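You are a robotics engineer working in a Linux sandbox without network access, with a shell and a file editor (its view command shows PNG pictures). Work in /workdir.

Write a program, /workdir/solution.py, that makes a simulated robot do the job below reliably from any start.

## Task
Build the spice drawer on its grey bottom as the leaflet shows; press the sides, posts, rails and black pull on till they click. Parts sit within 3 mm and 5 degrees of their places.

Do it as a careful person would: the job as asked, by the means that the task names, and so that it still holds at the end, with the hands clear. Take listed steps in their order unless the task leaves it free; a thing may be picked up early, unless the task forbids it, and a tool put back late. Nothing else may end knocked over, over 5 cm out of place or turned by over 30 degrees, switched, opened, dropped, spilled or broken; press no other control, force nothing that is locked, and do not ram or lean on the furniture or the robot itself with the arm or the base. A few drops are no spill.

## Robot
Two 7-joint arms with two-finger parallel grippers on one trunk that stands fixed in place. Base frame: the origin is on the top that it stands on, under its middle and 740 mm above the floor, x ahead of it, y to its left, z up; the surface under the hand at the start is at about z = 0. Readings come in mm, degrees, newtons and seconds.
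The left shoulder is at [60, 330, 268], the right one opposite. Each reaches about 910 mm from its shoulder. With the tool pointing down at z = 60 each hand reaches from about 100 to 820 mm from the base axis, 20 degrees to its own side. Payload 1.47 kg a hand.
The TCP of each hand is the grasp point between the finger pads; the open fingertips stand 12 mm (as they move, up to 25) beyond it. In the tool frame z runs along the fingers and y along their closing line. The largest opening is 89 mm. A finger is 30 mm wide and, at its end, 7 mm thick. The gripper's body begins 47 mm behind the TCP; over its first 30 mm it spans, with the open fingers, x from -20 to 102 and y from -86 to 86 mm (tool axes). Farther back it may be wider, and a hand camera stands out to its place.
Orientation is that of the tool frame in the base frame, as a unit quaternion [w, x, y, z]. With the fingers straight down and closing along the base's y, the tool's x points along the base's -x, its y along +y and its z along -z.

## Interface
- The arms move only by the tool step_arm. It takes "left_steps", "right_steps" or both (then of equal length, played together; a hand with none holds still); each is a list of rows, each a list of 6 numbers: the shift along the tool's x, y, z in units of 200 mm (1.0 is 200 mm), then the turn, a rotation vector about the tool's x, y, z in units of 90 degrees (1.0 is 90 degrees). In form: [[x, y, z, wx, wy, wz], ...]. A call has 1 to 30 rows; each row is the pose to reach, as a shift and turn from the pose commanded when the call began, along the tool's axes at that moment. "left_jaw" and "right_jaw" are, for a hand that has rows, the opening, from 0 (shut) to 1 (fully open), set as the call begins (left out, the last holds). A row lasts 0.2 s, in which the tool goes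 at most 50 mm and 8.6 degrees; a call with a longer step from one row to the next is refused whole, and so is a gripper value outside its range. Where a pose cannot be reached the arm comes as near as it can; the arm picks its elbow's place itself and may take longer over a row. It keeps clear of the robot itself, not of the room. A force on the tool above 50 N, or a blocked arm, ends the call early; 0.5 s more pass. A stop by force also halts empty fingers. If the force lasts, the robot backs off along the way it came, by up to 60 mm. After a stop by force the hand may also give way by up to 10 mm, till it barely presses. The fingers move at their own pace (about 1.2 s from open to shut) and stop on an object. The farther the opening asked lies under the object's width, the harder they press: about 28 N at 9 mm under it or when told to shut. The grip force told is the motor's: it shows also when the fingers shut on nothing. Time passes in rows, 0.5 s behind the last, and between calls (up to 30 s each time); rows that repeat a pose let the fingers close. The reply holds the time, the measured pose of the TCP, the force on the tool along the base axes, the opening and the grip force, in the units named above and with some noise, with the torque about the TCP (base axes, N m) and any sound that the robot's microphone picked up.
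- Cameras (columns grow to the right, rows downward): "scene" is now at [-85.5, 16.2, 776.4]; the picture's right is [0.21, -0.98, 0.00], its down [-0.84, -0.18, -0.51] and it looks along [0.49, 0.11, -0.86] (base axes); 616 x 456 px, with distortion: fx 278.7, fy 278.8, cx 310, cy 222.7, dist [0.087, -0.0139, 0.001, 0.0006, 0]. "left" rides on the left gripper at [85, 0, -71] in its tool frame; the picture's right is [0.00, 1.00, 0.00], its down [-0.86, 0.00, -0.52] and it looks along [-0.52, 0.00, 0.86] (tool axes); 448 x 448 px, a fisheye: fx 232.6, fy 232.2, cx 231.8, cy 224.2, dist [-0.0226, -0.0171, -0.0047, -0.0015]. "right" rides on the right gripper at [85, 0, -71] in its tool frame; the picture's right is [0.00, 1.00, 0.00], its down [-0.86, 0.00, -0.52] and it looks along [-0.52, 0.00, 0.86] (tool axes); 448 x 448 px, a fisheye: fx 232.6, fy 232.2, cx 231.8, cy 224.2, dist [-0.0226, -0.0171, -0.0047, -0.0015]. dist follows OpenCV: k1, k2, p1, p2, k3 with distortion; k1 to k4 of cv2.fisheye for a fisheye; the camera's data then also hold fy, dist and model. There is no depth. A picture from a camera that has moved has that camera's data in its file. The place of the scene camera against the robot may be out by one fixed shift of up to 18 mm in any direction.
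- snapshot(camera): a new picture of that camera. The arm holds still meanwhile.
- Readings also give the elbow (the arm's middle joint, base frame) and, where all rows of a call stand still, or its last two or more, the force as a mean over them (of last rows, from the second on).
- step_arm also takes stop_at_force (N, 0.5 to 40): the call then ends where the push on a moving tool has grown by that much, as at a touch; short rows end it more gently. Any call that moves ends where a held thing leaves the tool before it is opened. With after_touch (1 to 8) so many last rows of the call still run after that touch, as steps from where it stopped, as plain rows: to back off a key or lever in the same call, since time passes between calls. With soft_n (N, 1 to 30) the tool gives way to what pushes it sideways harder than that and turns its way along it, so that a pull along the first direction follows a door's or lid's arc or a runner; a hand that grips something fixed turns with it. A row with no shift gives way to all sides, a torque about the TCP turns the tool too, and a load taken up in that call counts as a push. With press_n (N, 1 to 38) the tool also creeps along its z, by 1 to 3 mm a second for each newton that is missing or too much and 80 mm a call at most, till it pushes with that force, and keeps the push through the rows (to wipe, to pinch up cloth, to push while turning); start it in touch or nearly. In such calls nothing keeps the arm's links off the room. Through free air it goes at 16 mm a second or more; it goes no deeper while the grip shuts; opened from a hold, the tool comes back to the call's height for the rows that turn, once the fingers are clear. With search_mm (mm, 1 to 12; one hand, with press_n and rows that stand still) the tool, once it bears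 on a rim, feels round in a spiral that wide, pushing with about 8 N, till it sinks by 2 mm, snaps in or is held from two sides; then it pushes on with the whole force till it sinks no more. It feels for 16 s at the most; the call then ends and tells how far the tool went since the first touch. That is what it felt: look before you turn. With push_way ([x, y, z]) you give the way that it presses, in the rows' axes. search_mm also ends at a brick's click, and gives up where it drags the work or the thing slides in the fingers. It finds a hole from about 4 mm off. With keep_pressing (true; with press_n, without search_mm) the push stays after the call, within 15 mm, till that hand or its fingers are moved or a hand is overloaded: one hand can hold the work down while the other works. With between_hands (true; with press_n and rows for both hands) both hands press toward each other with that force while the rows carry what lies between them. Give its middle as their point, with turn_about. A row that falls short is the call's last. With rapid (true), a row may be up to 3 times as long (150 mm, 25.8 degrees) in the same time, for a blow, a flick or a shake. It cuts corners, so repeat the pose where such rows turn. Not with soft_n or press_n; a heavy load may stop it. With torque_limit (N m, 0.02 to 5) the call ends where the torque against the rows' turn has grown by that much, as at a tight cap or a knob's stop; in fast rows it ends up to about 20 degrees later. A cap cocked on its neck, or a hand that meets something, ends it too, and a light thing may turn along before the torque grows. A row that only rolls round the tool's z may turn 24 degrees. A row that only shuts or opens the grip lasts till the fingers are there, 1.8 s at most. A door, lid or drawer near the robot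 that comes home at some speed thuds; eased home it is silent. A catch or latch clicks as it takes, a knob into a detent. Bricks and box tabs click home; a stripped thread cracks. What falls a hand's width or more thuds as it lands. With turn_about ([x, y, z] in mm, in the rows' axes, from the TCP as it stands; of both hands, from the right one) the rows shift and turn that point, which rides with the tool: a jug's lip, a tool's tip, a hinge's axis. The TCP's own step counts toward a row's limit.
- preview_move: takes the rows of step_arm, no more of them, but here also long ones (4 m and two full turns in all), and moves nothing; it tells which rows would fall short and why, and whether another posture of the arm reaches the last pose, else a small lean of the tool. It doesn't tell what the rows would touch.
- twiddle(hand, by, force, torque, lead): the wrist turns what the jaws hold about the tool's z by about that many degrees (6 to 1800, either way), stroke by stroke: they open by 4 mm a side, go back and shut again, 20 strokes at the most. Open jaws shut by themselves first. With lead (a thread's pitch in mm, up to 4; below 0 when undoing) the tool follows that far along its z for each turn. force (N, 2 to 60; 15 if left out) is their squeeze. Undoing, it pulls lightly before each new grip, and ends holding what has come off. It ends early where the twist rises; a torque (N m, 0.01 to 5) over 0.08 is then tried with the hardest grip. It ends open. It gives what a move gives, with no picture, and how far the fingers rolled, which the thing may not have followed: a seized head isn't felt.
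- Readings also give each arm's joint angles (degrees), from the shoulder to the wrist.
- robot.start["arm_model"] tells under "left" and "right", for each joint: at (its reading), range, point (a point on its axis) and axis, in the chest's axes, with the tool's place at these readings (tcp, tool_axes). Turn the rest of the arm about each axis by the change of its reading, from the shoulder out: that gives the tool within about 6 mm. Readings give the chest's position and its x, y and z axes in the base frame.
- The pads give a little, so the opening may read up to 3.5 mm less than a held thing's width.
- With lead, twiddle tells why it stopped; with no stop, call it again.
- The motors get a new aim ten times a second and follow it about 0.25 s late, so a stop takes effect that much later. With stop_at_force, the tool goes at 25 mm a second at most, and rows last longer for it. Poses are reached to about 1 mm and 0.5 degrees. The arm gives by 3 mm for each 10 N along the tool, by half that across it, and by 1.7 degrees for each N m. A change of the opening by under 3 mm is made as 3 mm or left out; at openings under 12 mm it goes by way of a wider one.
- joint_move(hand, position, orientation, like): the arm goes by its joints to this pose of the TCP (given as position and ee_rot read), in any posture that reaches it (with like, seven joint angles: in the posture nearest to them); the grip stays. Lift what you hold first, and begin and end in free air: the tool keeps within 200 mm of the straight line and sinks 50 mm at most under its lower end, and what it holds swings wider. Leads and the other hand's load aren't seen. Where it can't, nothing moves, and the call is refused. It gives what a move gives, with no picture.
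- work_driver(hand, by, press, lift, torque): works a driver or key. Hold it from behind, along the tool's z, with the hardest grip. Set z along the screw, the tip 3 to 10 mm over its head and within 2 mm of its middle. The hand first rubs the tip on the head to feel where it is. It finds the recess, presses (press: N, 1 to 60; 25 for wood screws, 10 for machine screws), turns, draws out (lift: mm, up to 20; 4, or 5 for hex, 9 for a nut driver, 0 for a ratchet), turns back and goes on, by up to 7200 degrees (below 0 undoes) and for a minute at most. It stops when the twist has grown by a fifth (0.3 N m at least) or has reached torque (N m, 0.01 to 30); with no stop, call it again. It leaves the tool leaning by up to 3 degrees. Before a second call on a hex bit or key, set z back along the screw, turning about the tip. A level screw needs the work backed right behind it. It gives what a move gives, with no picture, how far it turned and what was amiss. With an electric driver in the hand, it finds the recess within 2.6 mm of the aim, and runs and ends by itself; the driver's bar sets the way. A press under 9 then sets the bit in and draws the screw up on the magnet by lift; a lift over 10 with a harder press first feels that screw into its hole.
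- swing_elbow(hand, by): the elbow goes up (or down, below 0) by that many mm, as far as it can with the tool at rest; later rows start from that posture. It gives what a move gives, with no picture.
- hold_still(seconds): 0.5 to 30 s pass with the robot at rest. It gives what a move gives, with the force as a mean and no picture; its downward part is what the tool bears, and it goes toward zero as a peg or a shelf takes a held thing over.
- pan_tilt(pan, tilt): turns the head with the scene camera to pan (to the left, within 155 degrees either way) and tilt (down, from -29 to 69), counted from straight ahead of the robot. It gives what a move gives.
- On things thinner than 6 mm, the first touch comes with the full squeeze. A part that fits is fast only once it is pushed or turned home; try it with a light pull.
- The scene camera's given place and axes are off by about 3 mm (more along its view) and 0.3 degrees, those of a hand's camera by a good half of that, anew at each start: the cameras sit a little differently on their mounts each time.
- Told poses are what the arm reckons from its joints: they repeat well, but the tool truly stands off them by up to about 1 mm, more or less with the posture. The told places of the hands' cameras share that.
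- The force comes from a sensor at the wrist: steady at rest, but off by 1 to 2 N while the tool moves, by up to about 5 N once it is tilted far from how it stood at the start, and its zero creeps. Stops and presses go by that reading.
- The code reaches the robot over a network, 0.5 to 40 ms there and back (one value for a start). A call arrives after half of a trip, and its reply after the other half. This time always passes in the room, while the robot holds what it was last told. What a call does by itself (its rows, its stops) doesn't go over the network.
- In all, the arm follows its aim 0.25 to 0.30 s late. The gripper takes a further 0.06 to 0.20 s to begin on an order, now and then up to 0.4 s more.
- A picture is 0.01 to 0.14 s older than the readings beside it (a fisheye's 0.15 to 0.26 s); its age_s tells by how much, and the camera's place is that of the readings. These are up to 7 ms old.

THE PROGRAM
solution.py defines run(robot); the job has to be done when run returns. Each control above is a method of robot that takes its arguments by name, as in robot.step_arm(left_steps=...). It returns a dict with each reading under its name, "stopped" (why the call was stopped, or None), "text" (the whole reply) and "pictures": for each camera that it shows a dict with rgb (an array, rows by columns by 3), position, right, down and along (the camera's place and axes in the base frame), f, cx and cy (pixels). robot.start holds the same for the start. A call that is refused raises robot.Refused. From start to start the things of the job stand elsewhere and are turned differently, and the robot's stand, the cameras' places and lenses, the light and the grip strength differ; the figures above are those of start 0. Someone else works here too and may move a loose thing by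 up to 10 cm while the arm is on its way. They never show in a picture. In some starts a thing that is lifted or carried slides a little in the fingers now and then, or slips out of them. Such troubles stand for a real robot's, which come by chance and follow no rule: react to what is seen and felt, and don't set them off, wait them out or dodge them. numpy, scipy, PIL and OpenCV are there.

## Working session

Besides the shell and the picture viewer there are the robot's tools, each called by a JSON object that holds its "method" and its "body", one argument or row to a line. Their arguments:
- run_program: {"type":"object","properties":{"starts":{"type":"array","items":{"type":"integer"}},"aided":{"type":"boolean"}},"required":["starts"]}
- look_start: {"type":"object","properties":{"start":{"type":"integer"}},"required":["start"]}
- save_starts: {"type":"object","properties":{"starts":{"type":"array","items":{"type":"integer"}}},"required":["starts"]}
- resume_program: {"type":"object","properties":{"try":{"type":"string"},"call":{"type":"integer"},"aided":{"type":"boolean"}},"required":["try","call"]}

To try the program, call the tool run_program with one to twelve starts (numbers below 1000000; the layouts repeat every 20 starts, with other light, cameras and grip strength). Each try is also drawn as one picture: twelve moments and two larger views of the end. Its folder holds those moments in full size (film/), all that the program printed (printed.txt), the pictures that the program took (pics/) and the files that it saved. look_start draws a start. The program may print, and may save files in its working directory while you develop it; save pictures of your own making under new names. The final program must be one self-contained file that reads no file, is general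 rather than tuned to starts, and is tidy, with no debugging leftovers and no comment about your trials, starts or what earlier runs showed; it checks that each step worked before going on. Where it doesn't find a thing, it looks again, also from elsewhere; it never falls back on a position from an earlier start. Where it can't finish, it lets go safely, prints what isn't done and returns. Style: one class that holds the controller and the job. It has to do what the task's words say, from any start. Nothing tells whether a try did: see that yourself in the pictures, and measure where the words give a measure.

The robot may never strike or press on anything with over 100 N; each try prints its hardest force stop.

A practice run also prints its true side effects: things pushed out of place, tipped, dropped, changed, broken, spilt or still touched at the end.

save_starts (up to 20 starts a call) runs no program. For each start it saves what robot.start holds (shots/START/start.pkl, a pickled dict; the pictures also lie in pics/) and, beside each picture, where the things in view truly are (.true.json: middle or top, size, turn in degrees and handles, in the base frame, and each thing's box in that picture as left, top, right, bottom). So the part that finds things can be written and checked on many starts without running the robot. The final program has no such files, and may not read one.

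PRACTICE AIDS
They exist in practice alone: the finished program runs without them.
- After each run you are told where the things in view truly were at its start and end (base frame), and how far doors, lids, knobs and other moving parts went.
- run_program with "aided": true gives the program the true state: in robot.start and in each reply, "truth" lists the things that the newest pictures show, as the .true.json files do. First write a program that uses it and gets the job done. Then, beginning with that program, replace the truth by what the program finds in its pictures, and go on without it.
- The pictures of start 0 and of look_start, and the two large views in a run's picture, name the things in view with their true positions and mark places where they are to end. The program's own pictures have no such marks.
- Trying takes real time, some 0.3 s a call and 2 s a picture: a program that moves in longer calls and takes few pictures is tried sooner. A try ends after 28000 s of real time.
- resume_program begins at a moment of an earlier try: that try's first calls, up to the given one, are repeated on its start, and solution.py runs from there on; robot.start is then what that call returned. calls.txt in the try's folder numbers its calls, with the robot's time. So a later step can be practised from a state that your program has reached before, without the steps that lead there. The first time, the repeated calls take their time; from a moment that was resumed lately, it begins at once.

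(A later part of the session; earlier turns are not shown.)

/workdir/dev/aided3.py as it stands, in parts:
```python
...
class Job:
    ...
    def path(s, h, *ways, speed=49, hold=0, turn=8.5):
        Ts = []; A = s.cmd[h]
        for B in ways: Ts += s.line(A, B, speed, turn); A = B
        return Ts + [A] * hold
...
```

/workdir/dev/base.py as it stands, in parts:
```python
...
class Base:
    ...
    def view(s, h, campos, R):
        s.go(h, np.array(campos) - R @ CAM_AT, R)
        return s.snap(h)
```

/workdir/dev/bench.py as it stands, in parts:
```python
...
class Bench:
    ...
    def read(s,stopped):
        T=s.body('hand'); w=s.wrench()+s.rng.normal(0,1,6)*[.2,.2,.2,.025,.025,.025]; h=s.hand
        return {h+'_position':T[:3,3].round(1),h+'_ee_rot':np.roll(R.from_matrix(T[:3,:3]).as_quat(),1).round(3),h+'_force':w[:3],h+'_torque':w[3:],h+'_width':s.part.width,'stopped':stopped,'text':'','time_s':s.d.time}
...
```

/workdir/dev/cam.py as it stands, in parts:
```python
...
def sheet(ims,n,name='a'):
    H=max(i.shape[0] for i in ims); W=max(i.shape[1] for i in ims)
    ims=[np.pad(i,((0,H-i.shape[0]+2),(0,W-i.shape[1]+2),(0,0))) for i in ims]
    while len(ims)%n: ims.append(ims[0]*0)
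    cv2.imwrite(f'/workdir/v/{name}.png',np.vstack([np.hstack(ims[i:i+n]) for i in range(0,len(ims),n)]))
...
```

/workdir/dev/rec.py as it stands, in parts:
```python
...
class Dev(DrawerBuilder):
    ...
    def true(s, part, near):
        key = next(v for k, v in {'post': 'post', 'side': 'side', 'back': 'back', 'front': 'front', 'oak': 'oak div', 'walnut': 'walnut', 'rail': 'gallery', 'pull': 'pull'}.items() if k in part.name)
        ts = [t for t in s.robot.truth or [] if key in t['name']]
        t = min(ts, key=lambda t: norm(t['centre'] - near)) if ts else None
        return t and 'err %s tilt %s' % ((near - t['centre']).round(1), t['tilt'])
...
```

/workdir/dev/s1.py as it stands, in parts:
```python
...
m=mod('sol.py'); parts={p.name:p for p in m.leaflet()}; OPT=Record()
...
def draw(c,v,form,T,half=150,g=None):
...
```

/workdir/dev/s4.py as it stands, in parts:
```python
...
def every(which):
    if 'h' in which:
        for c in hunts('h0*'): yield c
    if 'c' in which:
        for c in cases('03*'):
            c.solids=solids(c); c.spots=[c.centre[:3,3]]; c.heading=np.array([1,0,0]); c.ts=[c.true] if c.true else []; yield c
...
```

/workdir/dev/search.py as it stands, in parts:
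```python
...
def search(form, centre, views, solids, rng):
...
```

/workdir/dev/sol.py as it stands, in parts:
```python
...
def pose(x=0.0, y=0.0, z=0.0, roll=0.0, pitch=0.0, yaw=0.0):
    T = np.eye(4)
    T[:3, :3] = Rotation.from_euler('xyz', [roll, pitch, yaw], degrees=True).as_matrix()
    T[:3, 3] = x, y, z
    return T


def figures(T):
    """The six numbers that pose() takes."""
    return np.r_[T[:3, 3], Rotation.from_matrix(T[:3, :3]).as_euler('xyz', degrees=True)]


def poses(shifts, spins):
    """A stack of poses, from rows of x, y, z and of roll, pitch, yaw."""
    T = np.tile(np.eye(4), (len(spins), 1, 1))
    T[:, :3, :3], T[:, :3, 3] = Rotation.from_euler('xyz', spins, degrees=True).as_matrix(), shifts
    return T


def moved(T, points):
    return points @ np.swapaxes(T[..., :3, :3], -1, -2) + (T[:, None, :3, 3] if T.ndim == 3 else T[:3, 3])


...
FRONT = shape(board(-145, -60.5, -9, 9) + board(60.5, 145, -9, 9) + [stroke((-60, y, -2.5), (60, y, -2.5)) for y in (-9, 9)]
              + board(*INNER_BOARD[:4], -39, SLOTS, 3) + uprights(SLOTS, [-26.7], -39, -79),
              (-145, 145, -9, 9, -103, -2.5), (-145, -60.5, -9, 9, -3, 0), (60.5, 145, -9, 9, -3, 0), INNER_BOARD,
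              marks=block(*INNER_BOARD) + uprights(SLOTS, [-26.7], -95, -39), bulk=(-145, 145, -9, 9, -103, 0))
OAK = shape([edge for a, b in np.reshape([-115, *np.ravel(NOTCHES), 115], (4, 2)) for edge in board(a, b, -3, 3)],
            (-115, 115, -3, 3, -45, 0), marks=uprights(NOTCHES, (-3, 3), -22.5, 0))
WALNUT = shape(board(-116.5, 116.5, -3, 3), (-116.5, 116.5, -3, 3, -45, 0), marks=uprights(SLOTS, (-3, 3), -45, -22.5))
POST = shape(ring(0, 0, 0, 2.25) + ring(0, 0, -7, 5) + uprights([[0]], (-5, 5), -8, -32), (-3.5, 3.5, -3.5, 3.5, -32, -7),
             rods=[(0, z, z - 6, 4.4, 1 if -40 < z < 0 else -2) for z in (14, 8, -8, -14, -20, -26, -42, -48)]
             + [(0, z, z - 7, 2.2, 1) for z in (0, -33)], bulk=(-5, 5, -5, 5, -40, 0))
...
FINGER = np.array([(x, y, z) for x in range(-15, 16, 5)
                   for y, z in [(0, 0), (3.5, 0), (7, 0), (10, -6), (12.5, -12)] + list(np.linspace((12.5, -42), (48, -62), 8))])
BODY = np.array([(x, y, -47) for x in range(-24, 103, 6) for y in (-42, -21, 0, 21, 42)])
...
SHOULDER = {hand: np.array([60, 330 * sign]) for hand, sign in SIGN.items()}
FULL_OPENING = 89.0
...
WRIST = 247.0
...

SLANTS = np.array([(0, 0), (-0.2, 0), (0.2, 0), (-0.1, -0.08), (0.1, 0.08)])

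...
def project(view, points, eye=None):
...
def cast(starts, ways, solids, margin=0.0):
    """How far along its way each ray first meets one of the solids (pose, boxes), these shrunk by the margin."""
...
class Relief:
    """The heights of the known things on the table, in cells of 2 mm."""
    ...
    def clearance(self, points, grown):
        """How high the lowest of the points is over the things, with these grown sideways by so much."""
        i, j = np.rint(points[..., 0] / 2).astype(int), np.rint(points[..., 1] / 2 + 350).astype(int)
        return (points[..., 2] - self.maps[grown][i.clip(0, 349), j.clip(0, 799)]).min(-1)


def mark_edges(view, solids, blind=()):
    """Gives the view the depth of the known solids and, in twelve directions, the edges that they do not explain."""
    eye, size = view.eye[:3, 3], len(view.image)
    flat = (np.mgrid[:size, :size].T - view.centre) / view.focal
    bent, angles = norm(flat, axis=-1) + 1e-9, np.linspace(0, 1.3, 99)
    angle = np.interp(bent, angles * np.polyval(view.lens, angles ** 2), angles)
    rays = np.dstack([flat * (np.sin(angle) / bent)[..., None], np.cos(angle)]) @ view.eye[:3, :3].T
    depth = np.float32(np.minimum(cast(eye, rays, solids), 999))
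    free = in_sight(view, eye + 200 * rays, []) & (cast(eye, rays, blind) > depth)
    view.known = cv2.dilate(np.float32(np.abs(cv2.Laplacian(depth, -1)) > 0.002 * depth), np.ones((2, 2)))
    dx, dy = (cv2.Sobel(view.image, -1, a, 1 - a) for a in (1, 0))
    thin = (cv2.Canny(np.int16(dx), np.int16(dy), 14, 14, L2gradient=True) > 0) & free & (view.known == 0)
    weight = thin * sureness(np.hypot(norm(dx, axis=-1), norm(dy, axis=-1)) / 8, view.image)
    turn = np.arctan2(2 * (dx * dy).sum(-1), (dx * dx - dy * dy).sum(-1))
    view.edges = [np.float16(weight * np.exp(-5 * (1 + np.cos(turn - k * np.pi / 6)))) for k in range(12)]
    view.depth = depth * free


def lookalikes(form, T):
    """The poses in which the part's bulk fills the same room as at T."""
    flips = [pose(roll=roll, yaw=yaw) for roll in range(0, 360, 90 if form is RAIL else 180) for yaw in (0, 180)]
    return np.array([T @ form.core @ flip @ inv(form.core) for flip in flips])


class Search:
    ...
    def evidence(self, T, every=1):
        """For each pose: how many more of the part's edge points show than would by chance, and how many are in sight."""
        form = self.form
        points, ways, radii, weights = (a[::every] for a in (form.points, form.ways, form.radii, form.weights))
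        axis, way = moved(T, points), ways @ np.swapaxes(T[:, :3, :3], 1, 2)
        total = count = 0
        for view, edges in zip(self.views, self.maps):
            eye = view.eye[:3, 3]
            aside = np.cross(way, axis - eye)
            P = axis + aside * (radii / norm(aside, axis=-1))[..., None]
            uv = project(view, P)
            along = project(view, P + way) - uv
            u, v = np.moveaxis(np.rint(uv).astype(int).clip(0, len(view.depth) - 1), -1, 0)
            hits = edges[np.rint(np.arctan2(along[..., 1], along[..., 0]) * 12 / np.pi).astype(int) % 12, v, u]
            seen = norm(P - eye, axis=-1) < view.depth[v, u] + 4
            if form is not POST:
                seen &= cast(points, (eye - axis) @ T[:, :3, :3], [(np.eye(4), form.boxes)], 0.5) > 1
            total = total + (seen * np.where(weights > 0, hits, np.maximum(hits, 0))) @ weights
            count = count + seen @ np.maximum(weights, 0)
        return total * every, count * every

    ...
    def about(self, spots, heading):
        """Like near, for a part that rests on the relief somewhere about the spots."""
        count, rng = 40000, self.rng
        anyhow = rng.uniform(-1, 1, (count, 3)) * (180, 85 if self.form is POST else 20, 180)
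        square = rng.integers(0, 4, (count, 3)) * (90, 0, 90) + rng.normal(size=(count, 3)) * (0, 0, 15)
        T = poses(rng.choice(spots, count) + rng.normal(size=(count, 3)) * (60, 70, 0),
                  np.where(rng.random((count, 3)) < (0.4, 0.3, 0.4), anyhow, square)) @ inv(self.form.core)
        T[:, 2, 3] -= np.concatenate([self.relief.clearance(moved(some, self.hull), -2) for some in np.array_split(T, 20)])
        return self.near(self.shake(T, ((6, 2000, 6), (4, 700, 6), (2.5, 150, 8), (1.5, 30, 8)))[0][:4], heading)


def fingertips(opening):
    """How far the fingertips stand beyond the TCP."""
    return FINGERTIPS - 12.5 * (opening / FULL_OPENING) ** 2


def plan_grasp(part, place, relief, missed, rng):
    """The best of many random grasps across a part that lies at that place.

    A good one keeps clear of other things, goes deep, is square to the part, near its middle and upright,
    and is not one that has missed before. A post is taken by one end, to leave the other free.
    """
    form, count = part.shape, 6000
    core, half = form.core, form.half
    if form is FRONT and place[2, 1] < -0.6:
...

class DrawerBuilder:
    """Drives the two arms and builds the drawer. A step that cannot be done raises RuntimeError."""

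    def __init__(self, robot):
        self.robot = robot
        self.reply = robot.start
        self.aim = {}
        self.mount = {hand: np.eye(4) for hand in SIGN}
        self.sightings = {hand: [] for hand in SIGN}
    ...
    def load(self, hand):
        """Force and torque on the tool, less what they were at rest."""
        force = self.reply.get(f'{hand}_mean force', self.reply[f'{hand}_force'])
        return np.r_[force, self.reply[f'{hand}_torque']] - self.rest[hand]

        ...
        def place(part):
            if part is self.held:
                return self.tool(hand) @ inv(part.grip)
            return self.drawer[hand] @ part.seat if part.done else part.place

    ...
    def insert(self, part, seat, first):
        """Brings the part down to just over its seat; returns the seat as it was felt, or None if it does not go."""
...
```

View /workdir/v/a.png

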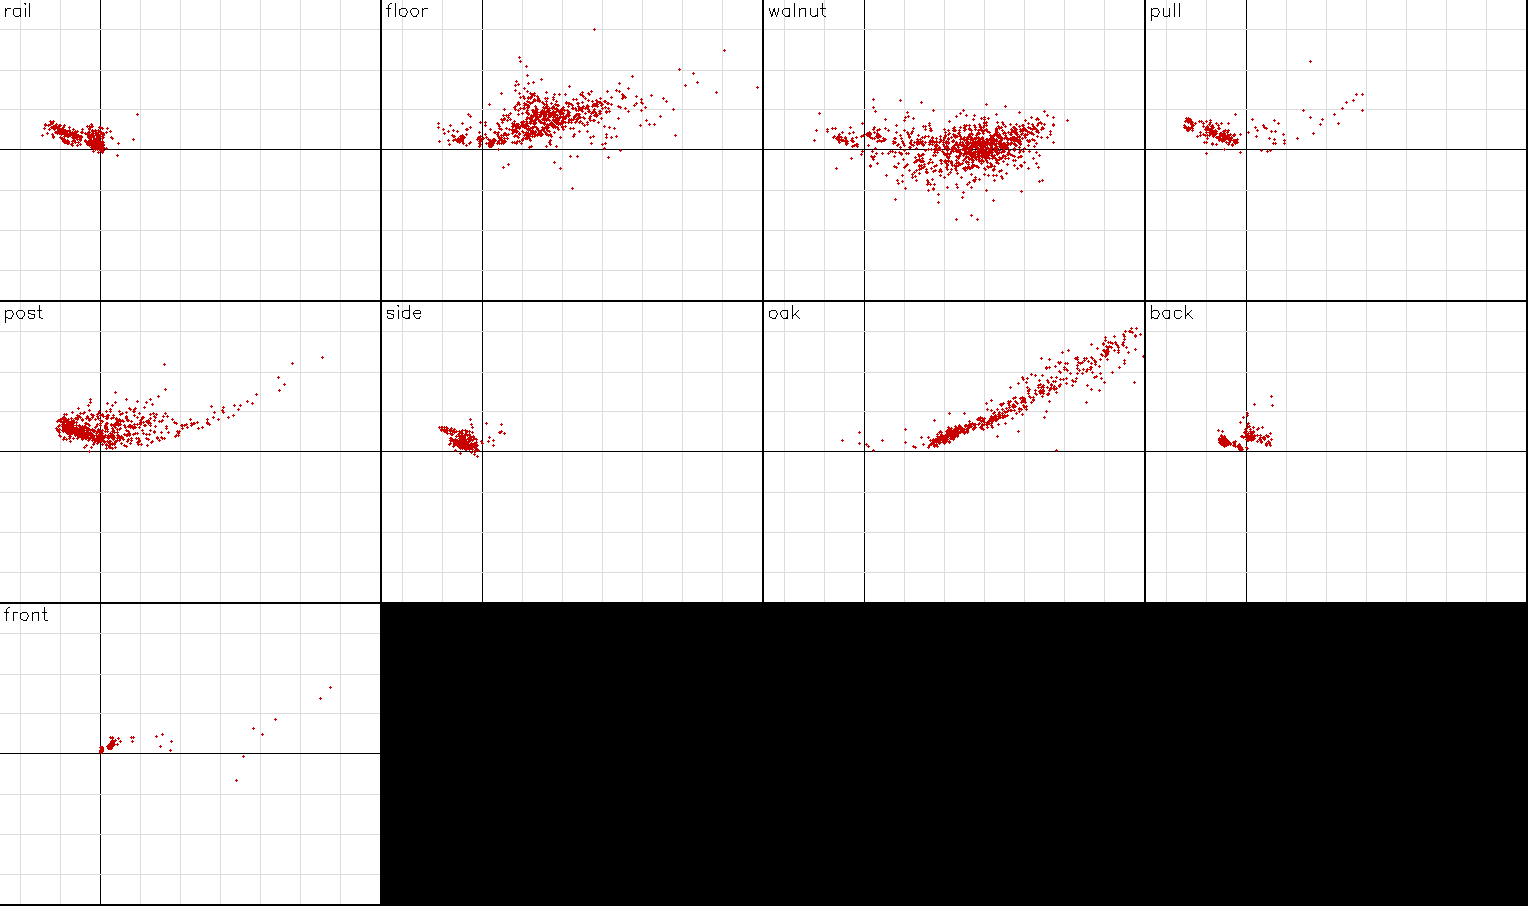

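```bash
cd /workdir/dev; python - <<'E'
s=open('sol.py').read()
def rep(a,b,n=1):
    global s
    assert s.count(a)==n,(a,s.count(a)); s=s.replace(a,b)
rep('''    view.depth = depth * free
''','''    view.depth = depth * free
    view.wooden = np.clip(5 * np.log((view.image[..., 0] + 12) / (view.image[..., 2] + 12)) - 0.5, 0, 1)


def pixels(view, points):
    """The rows and columns at which the points appear in a marked view, and which of them nothing known hides."""
    u, v = np.moveaxis(np.rint(project(view, points)).astype(int).clip(0, len(view.depth) - 1), -1, 0)
    return v, u, norm(points - view.eye[:3, 3], axis=-1) < view.depth[v, u] + 4
''')
rep('''"""Gives the view the depth of the known solids and, in twelve directions, the edges that they do not explain."""''','''"""Gives the view the depth of the known solids, the edges that they do not explain, by direction, and where it shows wood."""''')
rep('''            uv = project(view, P)
            along = project(view, P + way) - uv
            u, v = np.moveaxis(np.rint(uv).astype(int).clip(0, len(view.depth) - 1), -1, 0)
            hits = edges[np.rint(np.arctan2(along[..., 1], along[..., 0]) * 12 / np.pi).astype(int) % 12, v, u]
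            seen = norm(P - eye, axis=-1) < view.depth[v, u] + 4
            if form is not POST:
                seen &= cast(points, (eye - axis) @ T[:, :3, :3], [(np.eye(4), form.boxes)], 0.5) > 1
            total = total + (seen * np.where(weights > 0, hits, np.maximum(hits, 0))) @ weights
            count = count + seen @ np.maximum(weights, 0)
''','''            along = project(view, P + way) - project(view, P)
            v, u, seen = pixels(view, P)
            hits = edges[np.rint(np.arctan2(along[..., 1], along[..., 0]) * 12 / np.pi).astype(int) % 12, v, u]
            if form is not POST:
                seen &= cast(points, (eye - axis) @ T[:, :3, :3], [(np.eye(4), form.boxes)], 0.5) > 1
            score = (seen * np.where(weights > 0, hits, np.maximum(hits, 0))) @ weights
            count = count + seen @ np.maximum(weights, 0)
            if form is not OAK and form is not WALNUT:
                v, u, seen = pixels(view, moved(T @ form.core, INSIDE * form.half))
                score -= 0.8 * np.abs(score) * (seen * view.wooden[v, u]).sum(1) / (seen.sum(1) + 1)
            total = total + score
''')
rep('''SLANTS = np.array(''','''INSIDE = np.c_[np.linspace(-0.7, 0.7, 9), np.resize([0.4, 0, -0.4], 9), np.repeat([0.4, -0.4, 0], 3)]
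SLANTS = np.array(''')
open('sol.py','w').write(s)
E
cp found_h.pkl found_h0.pkl; cp found_c.pkl found_c0.pkl; cp /tmp/s4c.txt /tmp/s4c0.txt
(OMP_NUM_THREADS=1 python s4.py h > /tmp/s4h.txt 2>&1 &) ; (OMP_NUM_THREADS=1 python s4.py c > /tmp/s4c.txt 2>&1 &) ; sleep 570; cat /tmp/s4h.txt; grep -v ' ok ' /tmp/s4c.txt
```

```text
033_130_0 right rail ok  [-1.1  2.2  0.5] share 0.58 tilt 83/0 23s
033_130_1 pull ? [-127. -168.    0.] share 0.50 tilt 10/None 19s
033_131_0 right rail ok  [ 0.6  0.1 -0.1] share 0.58 tilt 91/90 22s
033_131_1 pull ? [ -88. -403.    1.] share 0.52 tilt 0/None 18s
033_131_2 post 1 ok  [0.1 0.9 0.3] share 0.61 tilt 89/90 11s
033_131_3 post 1 ok  [0.4 0.5 1. ] share 0.59 tilt 90/90 11s
033_131_4 post 1 ok  [0.4 0.3 0.9] share 0.52 tilt 93/90 11s
033_132_0 left side ok  [-0.4 -1.4  4. ] share 0.60 tilt 20/21 26s
033_132_1 right side ok  [-0.1 -4.1  1.4] share 0.65 tilt 67/67 26s
033_132_2 back ok  [0.  0.2 0.3] share 0.63 tilt 92/90 26s
033_133_0 right rail ok  [ 0.3  0.2 -0.1] share 0.63 tilt 91/90 20s
033_133_1 pull BAD [  17.2 -223.1   -2.9] share 0.46 tilt 143/35 18s
033_133_2 pull BAD [  13.8 -217.2    1.2] share 0.47 tilt 141/35 19s
033_133_3 pull BAD [  14.1 -217.5    1.1] share 0.45 tilt 138/35 19s
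033_133_4 pull BAD [  11.5 -217.5    0.9] share 0.39 tilt 141/35 20s
033_133_5 pull BAD [141.6 -51.1  23.9] share 0.42 tilt 89/35 20s
033_134_0 left side ok  [-1.2 -4.4  1.2] share 0.58 tilt 82/81 30s
033_134_1 right side ok  [-0.  -4.1 -0. ] share 0.69 tilt 92/90 29s
033_135_0 right rail ok  [-0.4  2.   2.2] share 0.52 tilt 75/180 23s
033_135_1 right rail ok  [-0.2  1.4  3.3] share 0.50 tilt 76/180 23s
033_135_2 right rail BAD [0.  1.4 4.1] share 0.48 tilt 71/180 24s
033_135_3 right rail BAD [5.9 1.4 3. ] share 0.49 tilt 76/180 24s
033_135_4 right rail ok  [-0.2  1.6  3. ] share 0.48 tilt 76/180 25s
033_137_0 right rail ok  [ 0.3 -0.6 -0.3] share 0.67 tilt 4/0 25s
033_137_1 pull ? [ -84. -423.    3.] share 0.54 tilt 89/None 23s
033_137_2 pull ? [ -84. -422.    3.] share 0.55 tilt 88/None 24s
031_100_0 post 3 BAD [-71.2 123.6  40. ] share 0.45 tilt 4/110 6s
031_102_0 post 3 BAD [1.4 3.3 9.1] share 0.38 tilt 134/90 6s
031_111_1 post 2 BAD [-142.1  -30.1   18.6] share 0.40 tilt 102/58 6s
031_112_1 post 1 BAD [29.9 20.  24.7] share 0.36 tilt 93/24 6s
031_113_0 post 3 BAD [-3.  -0.7  3. ] share 0.35 tilt 121/70 6s
031_117_0 post 4 BAD [-2.3  2.6  2.5] share 0.38 tilt 128/61 6s
032_100_3 back BAD [ 1.1 -2.  -5.3] share 0.60 tilt 67/54 14s
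032_100_5 pull ? [ -34. -345.    2.] share 0.57 tilt 105/None 10s
032_102_5 pull ? [ -50. -381.   -2.] share 0.54 tilt 100/None 10s
032_111_4 pull ? [-103. -353.   15.] share 0.50 tilt 115/None 11s
032_112_0 front BAD [-46.3 207.    2.7] share 0.37 tilt 43/77 28s
```

```bash
cd /workdir/dev; sleep 100; tail -9 /tmp/s4h.txt; tail -8 /tmp/s4c.txt; cat > s6.py <<'E'
from s4 import *
F={d['id']:d for w in 'hc' for d in pickle.load(open(f'found_{w}.pkl','rb'))}
for c in every(sys.argv[1]):
    if not re.search(OPT.only,c.id): continue
    form=parts[c.name].shape; T=F[c.id]['pose']
    for j in map(int,getattr(OPT,'v','1')): ims.append(draw(c,c.views[j],form,T,50 if form is m.POST else 110))
    if c.ts and hasattr(OPT,'true'):
        T=m.pose(*c.ts[0]['centre'])@m.inv(form.core); ims.append(draw(c,c.views[j],form,T,50 if form is m.POST else 110))
cam.sheet(ims[:20],4,'a')
E
python s6.py hc 'only=133_1|135_1|031_100_0|031_111_1|031_112_1|031_113_0|032_112_0|031_102_0' true=1 v=1
```

```text
033_137_4 post 2 ok  [ 0.7 -0.6  1.6] share 0.56 tilt 91/90 16s
033_139_0 right rail ok  [0.9 0.5 0.1] share 0.60 tilt 1/0 25s
033_139_1 pull ? [ -90. -421.    3.] share 0.56 tilt 88/None 23s
033_139_2 post 1 ok  [-0.5  0.2  1.7] share 0.69 tilt 89/90 14s
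033_139_3 post 1 ok  [0.1 0.  1.6] share 0.64 tilt 90/90 13s
033_139_4 post 1 ok  [-0.6 -0.1  0.2] share 0.65 tilt 89/90 12s
033_139_5 post 1 ok  [-0.7  0.1  0.5] share 0.61 tilt 95/90 12s
033_139_6 post 1 ok  [ 0.2 -0.2  1.8] share 0.66 tilt 87/90 12s
23 of 35
032_113_2 back ok  [-0.9 -0.2 -0. ] share 0.58 tilt 27/27 17s
032_113_3 right rail ok  [-0.5  2.2  1. ] share 0.61 tilt 71/5 15s
032_117_0 oak divide ok  [-0.7 -0.5 -0.7] share 0.72 tilt 72/69 18s
032_117_1 front ok  [-1.  -3.3 -9.4] share 0.66 tilt 108/108 29s
032_117_2 walnut div ok  [-1.5  0.3 -0.3] share 0.63 tilt 90/90 15s
032_117_3 back ok  [ 0.2 -0.   0.1] share 0.47 tilt 153/28 17s
032_117_4 right rail ok  [-1.2 -0.5  1. ] share 0.58 tilt 68/74 14s
44 of 55
```

View /workdir/v/a.png

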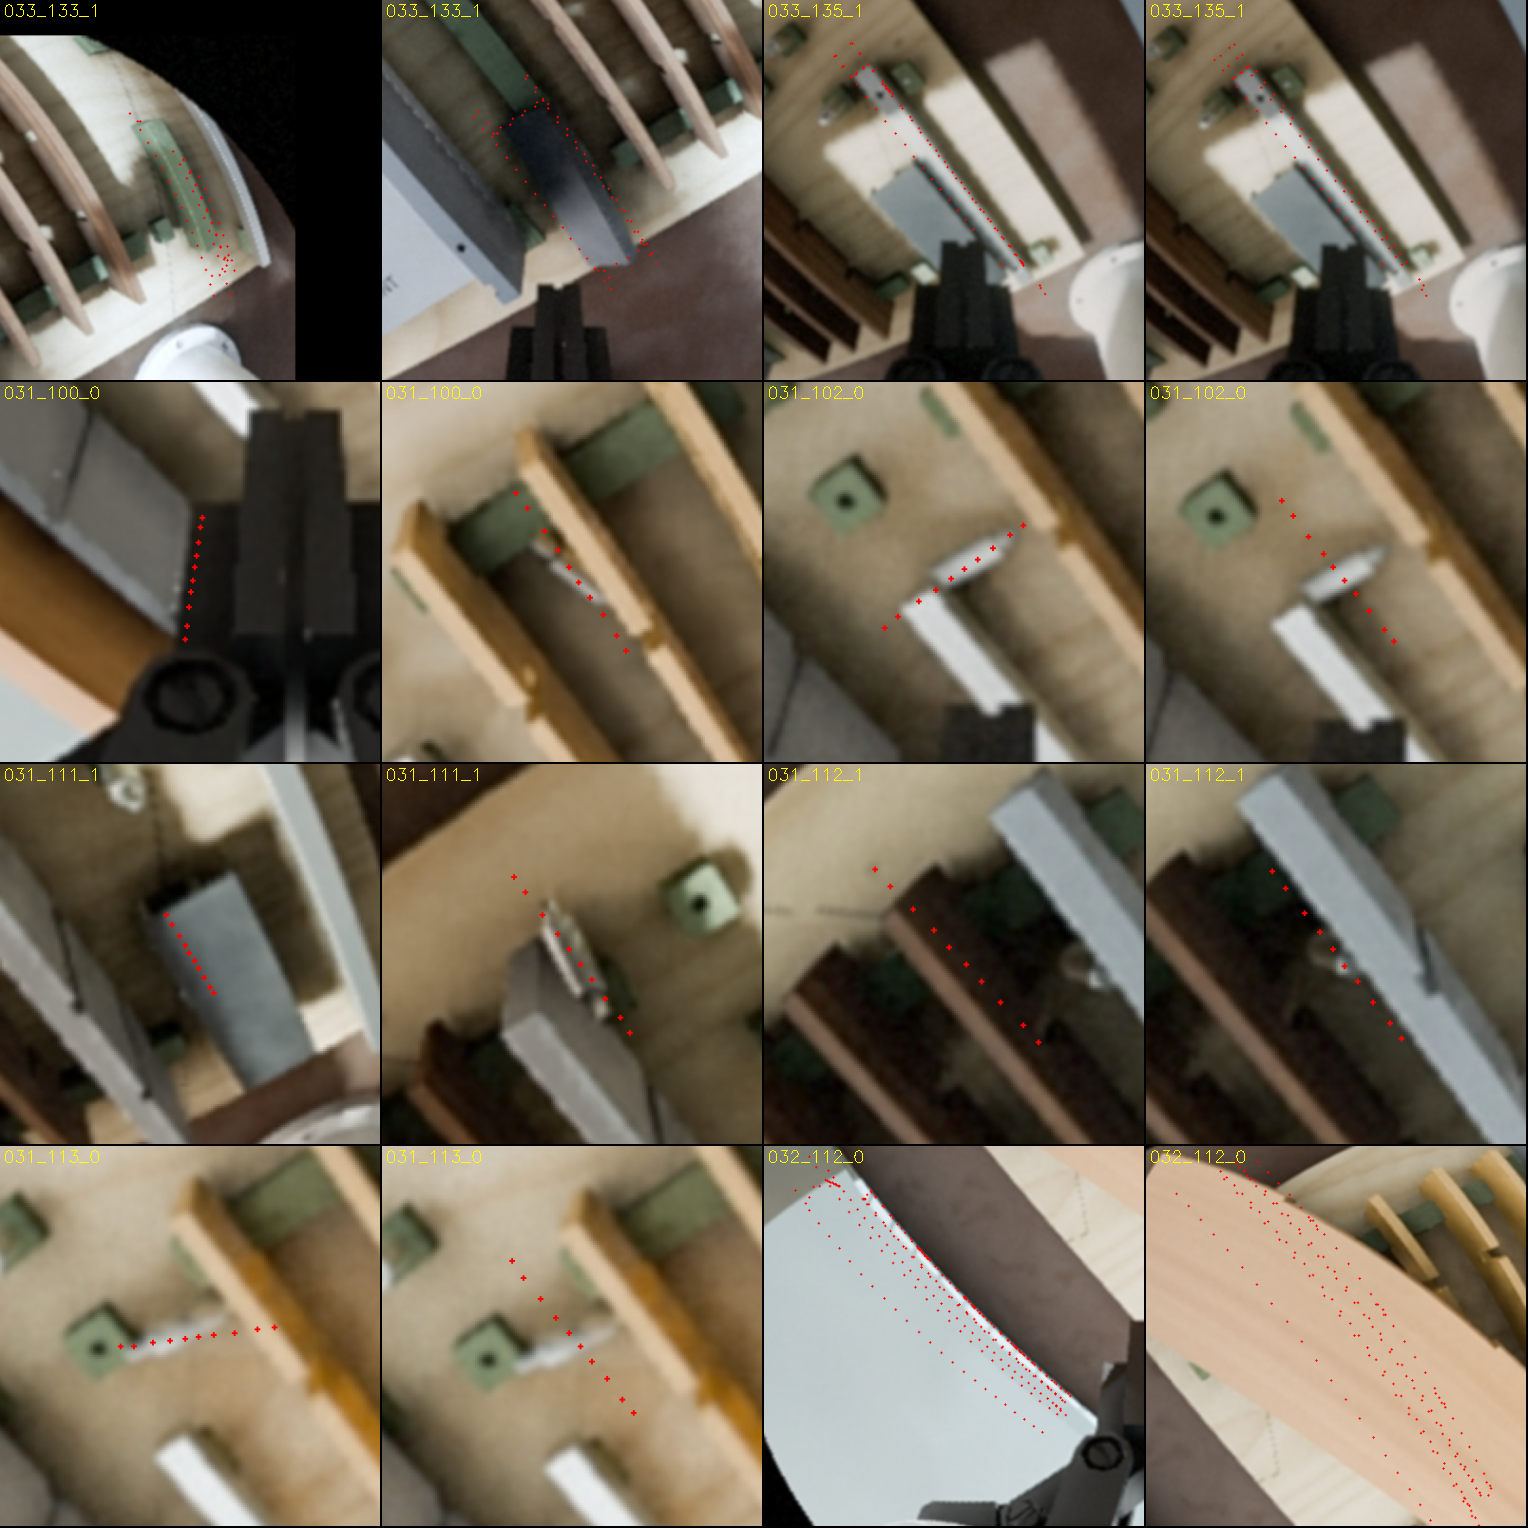

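```bash
cd /workdir/dev; python - <<'E'
s=open('sol.py').read()
def rep(a,b,n=1):
    global s
    assert s.count(a)==n,(a,s.count(a)); s=s.replace(a,b)
rep("view.wooden = np.clip(5 * np.log((view.image[..., 0] + 12) /","view.tinted = np.clip(5 * np.log((view.image[..., :2].max(-1) + 12) /")
rep("view.wooden[v, u]","view.tinted[v, u]")
rep("and where it shows wood.","and where it is not grey.")
rep("(180, 85 if self.form is POST else 20, 180)","(180, min(85, 2700 / self.form.half[0]), 180)")
a=s.index('def plan_grasp'); b=s.index('class DrawerBuilder')
s=s[:a]+'''def plan_grasp(part, place, relief, missed, rng, by_ends=False):
    """The best of many random grasps across a part that lies at that place.

    A good one keeps clear of other things, goes deep, is square to the part, near its middle and upright,
    and is not one that has missed before. A post is taken by one end, to leave the other free, or by both ends.
    """
    form, count = part.shape, 6000
    core, half, rod = form.core, form.half, form is POST and not by_ends
    if form is FRONT and place[2, 1] < -0.6:
        core, half = pose(0, -18, -67), np.array([120, 9, 28])
    elif by_ends:
        core, half = pose(z=-20, roll=90, yaw=math.degrees(math.atan2(-place[2, 0], place[2, 1]))), np.array([30, 20, 5])

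    def sometimes(limit):
        return rng.uniform(-limit, limit, count) * (rng.random(count) < 0.6)

    face, flip, lean = rng.integers(0, 2 if by_ends else 4, count) * (1 + by_ends), rng.integers(0, 2, count), np.abs(sometimes(22))
    skew, offset = (rng.uniform(-45, 45, count), rng.uniform(13, 17, count)) if rod else (sometimes(35), sometimes(0.4 * half[0]))
    slant = np.radians(np.abs(skew)) * (not rod)
    across, along = half[1 + face % 2], half[2 - face % 2]
    near = np.minimum(along, 8)
    width, spare, depth = 2 * (across * np.cos(slant) + near * np.sin(slant)), rng.uniform(4, 22, count), rng.uniform(3, 22, count)
    beyond = depth + across * np.sin(slant) - near * np.cos(slant) - fingertips(2 * across)
    X, Y, Z = np.eye(3)[:, None]
    pivot = core @ poses(0, 90 * face[:, None] * X) @ poses((near - along)[:, None] * Z, 180 * flip[:, None] * Z)
    square = poses(offset[:, None] * X, -lean[:, None] * Y) @ poses(beyond[:, None] * Z, np.zeros((count, 3)))
    T = place @ pivot @ poses(0, skew[:, None] * X) @ square
    points = [moved(T, BODY)]
    for opening, side in itertools.product((width + spare, 2 * across + 2), (1, -1)):
        points.append(moved(T, (FINGER + np.c_[0 * opening, opening / 2, fingertips(opening)][:, None]) * (1, side, 1)))
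    points = np.concatenate(points, 1)
    cost = sum(weight * np.clip(-relief.clearance(points, grown), 0, most) for grown, weight, most in ((0, 3, 12), (2, 1, 4), (4, 0.5, 4)))
    cost += 16 * np.exp((5 * (form is POST) - depth) / 5) + 12 * np.exp(-spare / 6) + 10 * slant + lean / 8 + np.abs(offset) / 15 + flip
    cost += np.degrees(np.arccos(-T[:, 2, 2].clip(-1, 1))) ** 2 / 250
    cost += np.maximum(0, 232 - norm((T[:, :3, 3] - WRIST * T[:, :3, 2])[:, :2] - SHOULDER[part.hand], axis=1))
    cost += 999 * ((width + spare > FULL_OPENING) | (T[:, 2, 2] > -0.47) | (T[:, 0, 0] < -0.5))
    cost += sum(8 * np.exp(-norm(T[:, :3, 3] - M[:3, 3], axis=1) / 15 - norm(T[:, :3, :3] - M[:3, :3], axis=(1, 2))) for M in missed)
    best = cost.argmin()
    return Record(pose=T[best], opening=(width + spare)[best], width=2 * across[best], depth=depth[best], lean=lean[best],
                  grip=pivot[best] @ square[best], cost=cost[best])


'''+s[b:]
open('sol.py','w').write(s)
E
cat > p1.py <<'E'
from s1 import *
import re
for w in 'hc':
  for d in pickle.load(open(f'found_{w}.pkl','rb')):
    if not (d['good'] or d['name']=='pull') or not re.search(getattr(OPT,'only',''),d['id']+d['name']): continue
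    part=parts[d['name']]; form=part.shape; relief=m.Relief(d['solids']); rng=np.random.default_rng(0); t=time.time(); txt=''
    C=m.inv(d['drawer'])@d['pose']@form.core
    for e in [False,True][:1+(form is m.POST)]:
        g=m.plan_grasp(part,d['pose'],relief,[],rng,e); txt+=' | cost %3.0f w %2.0f op %2.0f d %2.0f tilt %2.0f clr %.1f'%(g.cost,g.width,g.opening,g.depth,np.degrees(np.arccos(-g.pose[2,2])),min(relief.clearance(m.moved(g.pose,(m.FINGER+(0,g.opening/2,m.fingertips(g.opening)))*(1,s,1)),0) for s in (1,-1)))
    print(d['id'],'%-10s'%d['name'][:10],m.figures(C).round().astype(int),txt,flush=True)
E
python p1.py x 2>&1 | grep -v Warn
```

```text
033_130_0 right rail [ -71 -452   -9  -83    0  -12]  | cost   4 w 13 op 33 d 12 tilt  7 clr 0.4
033_130_1 pull       [-127 -168    0   -9   -6  -26]  | cost  16 w 38 op 55 d  5 tilt 15 clr 0.1
033_131_0 right rail [ -71 -509  -25  -91    0    0]  | cost   3 w 13 op 29 d 11 tilt  1 clr 1.1
033_131_1 pull       [ -88 -403    1    0    0    0]  | cost   3 w 38 op 53 d 13 tilt  0 clr 12.8
033_131_2 post 1     [  10 -376  -11 -157    1  -56]  | cost  14 w 10 op 30 d  9 tilt  1 clr 1.8 | cost  42 w 40 op 62 d  5 tilt 12 clr -3.4
033_131_3 post 1     [  11 -377  -10  159    0  125]  | cost  24 w 10 op 31 d 13 tilt  9 clr -4.1 | cost  35 w 40 op 58 d  5 tilt 16 clr -1.6
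033_131_4 post 1     [  60 -347  -10  -25   -3  -69]  | cost  34 w 10 op 27 d  3 tilt 26 clr -0.6 | cost  44 w 40 op 61 d 21 tilt  3 clr -53.3
033_132_0 left side  [-21 198  20  20   0   0]  | cost   2 w 14 op 33 d 21 tilt 20 clr 35.4
033_132_1 right side [  -4 -175    1   67    0    0]  | cost  13 w 56 op 67 d  4 tilt  5 clr 5.2
033_132_2 back       [   3 -301   35   92    0  -11]  | cost   2 w 56 op 71 d 13 tilt  2 clr 45.7
033_133_0 right rail [ -64 -503  -25  -91    0    0]  | cost   7 w 13 op 23 d  9 tilt  1 clr 0.1
033_133_1 pull       [ -94 -404   -3 -143   -1    2]  | cost  16 w 38 op 50 d  5 tilt 19 clr -0.2
033_133_2 pull       [ -98 -398    1  141    3 -178]  | cost  11 w 38 op 56 d  8 tilt 23 clr 0.3
033_133_3 pull       [ -98 -398    1  138    0  180]  | cost  13 w 38 op 58 d  6 tilt 25 clr 0.2
033_133_4 pull       [-100 -398    1  141    1 -179]  | cost  13 w 38 op 56 d  8 tilt 23 clr -0.3
033_133_5 pull       [  29 -231   24  -89   -2    0]  | cost   1 w 14 op 34 d 22 tilt  2 clr 37.9
033_134_0 left side  [-22 144   5  82   0   1]  | cost   3 w 56 op 78 d 10 tilt  8 clr 4.1
033_134_1 right side [ -13 -201    3   92    0    0]  | cost  43 w 56 op 78 d 22 tilt  2 clr 7.0
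033_135_0 right rail [ -66 -428   -7  -75    0   -1]  | cost  45 w 13 op 35 d 21 tilt 18 clr -26.4
033_135_1 right rail [ -65 -428   -6  -76    0   -1]  | cost  45 w 13 op 35 d 21 tilt 18 clr -25.4
033_135_4 right rail [ -65 -428   -6   76    0  180]  | cost  46 w 13 op 35 d 20 tilt 13 clr -24.1
033_137_0 right rail [ -68 -456   -9   -4    0   13]  | cost   6 w 12 op 28 d  9 tilt 13 clr 1.0
033_137_1 pull       [ -84 -423    3   89   -1    2]  | cost   5 w 14 op 32 d 11 tilt 14 clr -0.0
033_137_2 pull       [ -84 -422    3   88    1    2]  | cost   5 w 14 op 32 d 11 tilt 15 clr 0.2
033_137_3 post 1     [  50 -444  -10   60    3  138]  | cost  11 w 10 op 28 d 11 tilt  4 clr 0.4 | cost  31 w 40 op 63 d  3 tilt  7 clr -0.3
033_137_4 post 2     [  80 -384    0 -110   -1  -53]  | cost  10 w 10 op 24 d  9 tilt  4 clr 1.4 | cost  10 w 40 op 57 d  8 tilt  1 clr 2.3
033_139_0 right rail [ -75 -466   -9   -1    0    1]  | cost   2 w 12 op 29 d 13 tilt  1 clr 1.2
033_139_1 pull       [ -90 -421    3   88    1   -1]  | cost   1 w 14 op 35 d 14 tilt  2 clr 6.9
033_139_2 post 1     [ -50 -157   -9   39    1  164]  | cost  39 w 10 op 16 d  6 tilt 14 clr -4.7 | cost  21 w 40 op 46 d  9 tilt 10 clr 0.9
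033_139_3 post 1     [ -50 -157   -9   84    0  164]  | cost  41 w 10 op 17 d  7 tilt 13 clr -6.1 | cost  21 w 40 op 46 d  9 tilt 10 clr 1.1
033_139_4 post 1     [ -50 -157  -11    8    1  164]  | cost  42 w 10 op 16 d  6 tilt 14 clr -5.0 | cost  25 w 40 op 46 d  8 tilt 11 clr -0.5
033_139_5 post 1     [ -50 -157  -10  -82   -5  -16]  | cost  40 w 10 op 14 d 10 tilt 16 clr -6.5 | cost  26 w 40 op 61 d  8 tilt 13 clr -0.9
033_139_6 post 1     [ -49 -158   -9  -75    3  -14]  | cost  41 w 10 op 14 d 10 tilt 21 clr -6.5 | cost  17 w 40 op 58 d 10 tilt  8 clr 0.4
031_100_1 post 1     [  32 -372  -10 -100    7 -153]  | cost  45 w 10 op 31 d 22 tilt 10 clr -63.4 | cost  43 w 40 op 62 d 21 tilt  7 clr -59.3
031_102_1 post 1     [  15 -355   58 -179   88  179]  | cost 1023 w 10 op 29 d 19 tilt 68 clr 14.5 | cost  64 w 40 op 54 d 18 tilt 58 clr -25.7
031_104_0 post 4     [100 282   2  90  77  84]  | cost  35 w 10 op 19 d  9 tilt 60 clr 13.8 | cost  58 w 40 op 61 d 20 tilt 49 clr -27.2
031_104_1 post 1     [  52 -379  -10 -132    0   33]  | cost  44 w 10 op 32 d 19 tilt  0 clr -63.1 | cost  43 w 40 op 62 d 21 tilt  0 clr -63.2
031_111_0 post 4     [  92  354   -9  -90   17 -179]  | cost  17 w 10 op 26 d  7 tilt 19 clr 1.3 | cost  40 w 40 op 46 d  4 tilt 19 clr -2.1
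031_112_0 post 4     [102 298  -9 -88  17 -92]  | cost  46 w 10 op 27 d 19 tilt 17 clr -60.3 | cost  29 w 40 op 58 d  7 tilt  8 clr -0.6
031_113_1 post 2     [ 100 -368   -5  -80  -28  155]  | cost  39 w 10 op 24 d  7 tilt 29 clr -5.2 | cost  46 w 40 op 62 d 21 tilt 28 clr -41.7
031_117_1 post 1     [  20 -385  -11   86  -11   46]  | cost  45 w 10 op 30 d 21 tilt 13 clr -63.9 | cost  32 w 40 op 52 d  4 tilt 14 clr -0.7
031_121_0 post 4     [121 314 -10  92 -10 115]  | cost  18 w 10 op 21 d  8 tilt 13 clr 0.7 | cost  14 w 40 op 59 d  6 tilt 10 clr 1.1
031_121_1 post 2     [ 114 -339   -9  -64    5  -81]  | cost  44 w 10 op 17 d  3 tilt 38 clr -1.1 | cost   9 w 40 op 62 d  9 tilt  5 clr 2.9
031_125_0 post 3     [  48  297  -12  -64   -3 -140]  | cost  45 w 10 op 30 d 22 tilt  7 clr -55.3 | cost  44 w 40 op 61 d 21 tilt  3 clr -55.3
031_125_1 post 1     [  45 -337    4   15  -88   41]  | cost 1029 w 10 op 20 d 20 tilt 68 clr 3.2 | cost  63 w 40 op 58 d 19 tilt 58 clr -79.1
031_128_0 post 3     [ 73 338  -5  89  32  97]  | cost  48 w 10 op 30 d 21 tilt 32 clr -17.5 | cost  47 w 40 op 61 d 20 tilt 25 clr -85.5
031_128_1 post 1     [  41 -336  -12  112   -5   10]  | cost  44 w 10 op 32 d 21 tilt  4 clr -65.3 | cost  43 w 40 op 62 d 21 tilt  5 clr -67.5
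032_100_0 left side  [-14 148   6  89   1  10]  | cost   2 w 56 op 71 d 13 tilt  2 clr 3.2
032_100_1 oak divide [-10 315   2  62   3  11]  | cost  16 w 45 op 53 d  7 tilt 14 clr 1.2
032_100_2 walnut div [ -14 -283   -1   91    0   -1]  | cost  43 w 45 op 67 d 22 tilt  1 clr -4.3
032_100_4 right rail [ -78 -414   14   72    2  -20]  | cost   6 w 13 op 35 d  8 tilt  4 clr 1.0
032_100_5 pull       [ -34 -345    2  105   -4  168]  | cost  45 w 14 op 36 d 21 tilt 15 clr -37.5
032_102_0 left side  [-43 163   6  83  -2 -16]  | cost   3 w 56 op 73 d 10 tilt  8 clr 4.1
032_102_1 oak divide [-32 323  -2 -90   0  -3]  | cost  31 w 45 op 67 d  3 tilt 10 clr -4.7
032_102_2 walnut div [ -41 -280   -1   91    0    4]  | cost  43 w 45 op 67 d 22 tilt  1 clr -46.1
032_102_3 back       [ -16 -279    8  -89    0    0]  | cost  43 w 56 op 76 d 22 tilt  1 clr -32.2
032_102_4 right rail [ -77 -415   14  -75   -2   12]  | cost   8 w 13 op 32 d  9 tilt  4 clr 2.2
032_102_5 pull       [ -50 -381   -2  100    1   -1]  | cost  21 w 14 op 32 d  5 tilt 17 clr 0.2
032_104_0 oak divide [ -5 276  -1 -90   0   5]  | cost  43 w 45 op 65 d 22 tilt  1 clr -45.7
032_104_1 front      [-20 454   5 -90   0  -8]  | cost   1 w 56 op 76 d 22 tilt  0 clr 29.8
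032_104_2 walnut div [  -4 -266   -2  -92    0   -4]  | cost  43 w 45 op 65 d 22 tilt  2 clr -47.2
032_104_3 back       [ -20 -236   38  -65   12  -26]  | cost   6 w 56 op 72 d 11 tilt 28 clr 5.3
032_104_4 right rail [ -77 -363   -2   82    5   -1]  | cost  11 w 13 op 23 d  8 tilt  9 clr 1.3
032_111_0 oak divide [-12 272  -1 -91   0  -5]  | cost  43 w 45 op 65 d 22 tilt  1 clr -46.6
032_111_1 front      [ -22  489   -6 -109    0    0]  | cost   2 w 56 op 76 d 22 tilt 19 clr 23.7
032_111_2 back       [ -25 -246   20  139    0    0]  | cost  10 w 12 op 37 d 10 tilt 17 clr 11.0
032_111_3 right rail [ -56 -418   13   -4   -3  161]  | cost   4 w 12 op 32 d 10 tilt  5 clr 2.1
032_111_4 pull       [-103 -353   15 -115   13  -15]  | cost   4 w 14 op 32 d 22 tilt 28 clr 7.0
032_112_1 right side [  -3 -184   24    0    0   16]  | cost   1 w 14 op 33 d 21 tilt  0 clr 35.9
032_112_2 back       [ -56 -250   20  -32    3    1]  | cost  11 w 12 op 29 d  7 tilt 32 clr 4.8
032_112_3 right rail [ -86 -363    5  -18    7   20]  | cost   4 w 12 op 32 d 10 tilt 19 clr 2.5
032_113_0 left side  [-38 188  24   1   0 -14]  | cost   1 w 14 op 33 d 21 tilt  1 clr 47.6
032_113_1 oak divide [-36 307  -1  90   0  -2]  | cost  35 w  6 op 25 d  5 tilt 56 clr -0.7
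032_113_2 back       [ -27 -264   23   27   -1    0]  | cost   4 w 12 op 34 d 14 tilt 27 clr 41.7
032_113_3 right rail [ -77 -358    1  -71    5    6]  | cost   8 w 13 op 22 d 14 tilt 19 clr 1.6
032_117_0 oak divide [-12 254   4  72   0   0]  | cost  13 w 45 op 51 d 15 tilt 11 clr 0.7
032_117_1 front      [ -24  493   -7 -108    0    0]  | cost   2 w 56 op 76 d 22 tilt 18 clr 23.1
032_117_2 walnut div [   9 -270   -1  -90    0   -3]  | cost  43 w 45 op 65 d 22 tilt  0 clr -46.0
032_117_3 back       [ -27 -218   16  153    0 -180]  | cost   8 w 12 op 32 d  9 tilt 27 clr 22.0
032_117_4 right rail [ -85 -382   15   67  -13  -37]  | cost   5 w 13 op 35 d 10 tilt 26 clr 8.0
```

View /workdir/start0/pics/000_scene.png

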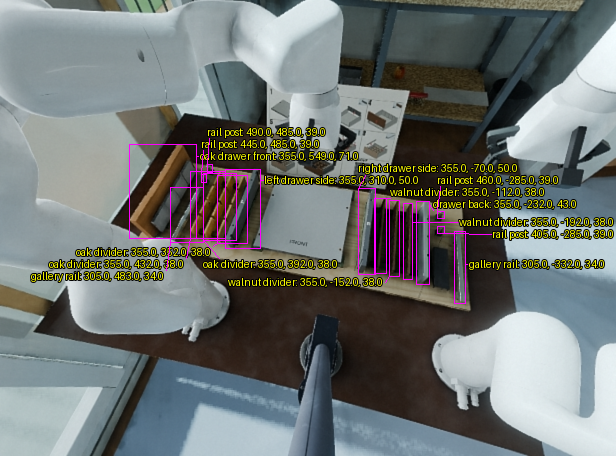

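```bash
cd /workdir; grep -il leaflet shots/*/pics/*.true.json | head -3; grep -rhi -o '"name": "[^"]*"' shots/*/pics/*.true.json | sort | uniq -c; ls runs | tail -12; python - <<'E'
import sys; sys.path.insert(0,'dev')
import json,glob
print(open(glob.glob('shots/0/pics/*scene*.true.json')[0]).read()[:600])
E
ls runs/033_start132; ls runs/033_start132/film
```

```text
     60 "name": "drawer back"
    120 "name": "gallery rail"
     60 "name": "left drawer side"
    180 "name": "oak divider"
     60 "name": "oak drawer front"
    240 "name": "rail post"
     60 "name": "right drawer side"
    180 "name": "walnut divider"
032_start111
032_start112
032_start113
032_start117
033_start130
033_start131
033_start132
033_start133
033_start134
033_start135
033_start137
033_start139
{"time_s": 0.0, "things": [{"name": "drawer back", "centre": [355.0, -232.0, 43.0], "size": [241.0, 12.0, 56.0], "yaw": 0.0, "tilt": 0, "foot_top_z": [15.0, 71.0], "box": [416, 201, 429, 284]}, {"name": "oak drawer front", "centre": [355.0, 549.0, 71.0], "size": [290.0, 36.0, 103.0], "yaw": 180.0, "tilt": 0, "foot_top_z": [19.0, 122.0], "box": [129, 144, 196, 238]}, {"name": "oak divider", "centre": [355.0, 352.0, 38.0], "size": [230.0, 6.0, 45.0], "yaw": 0.0, "tilt": 0, "foot_top_z": [15.0, 60.0], "box": [217, 175, 247, 243]}, {"name": "oak divider", "centre": [355.0, 392.0, 38.0], "size": [2
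calls.txt
dev.txt
film
film.png
pics
printed.txt
rec.pkl
solution.py
00_0s.png
01_28s.png
02_53s.png
03_133s.png
04_170s.png
05_212s.png
06_266s.png
07_368s.png
08_462s.png
09_662s.png
10_827s.png
11_1039s.png
```

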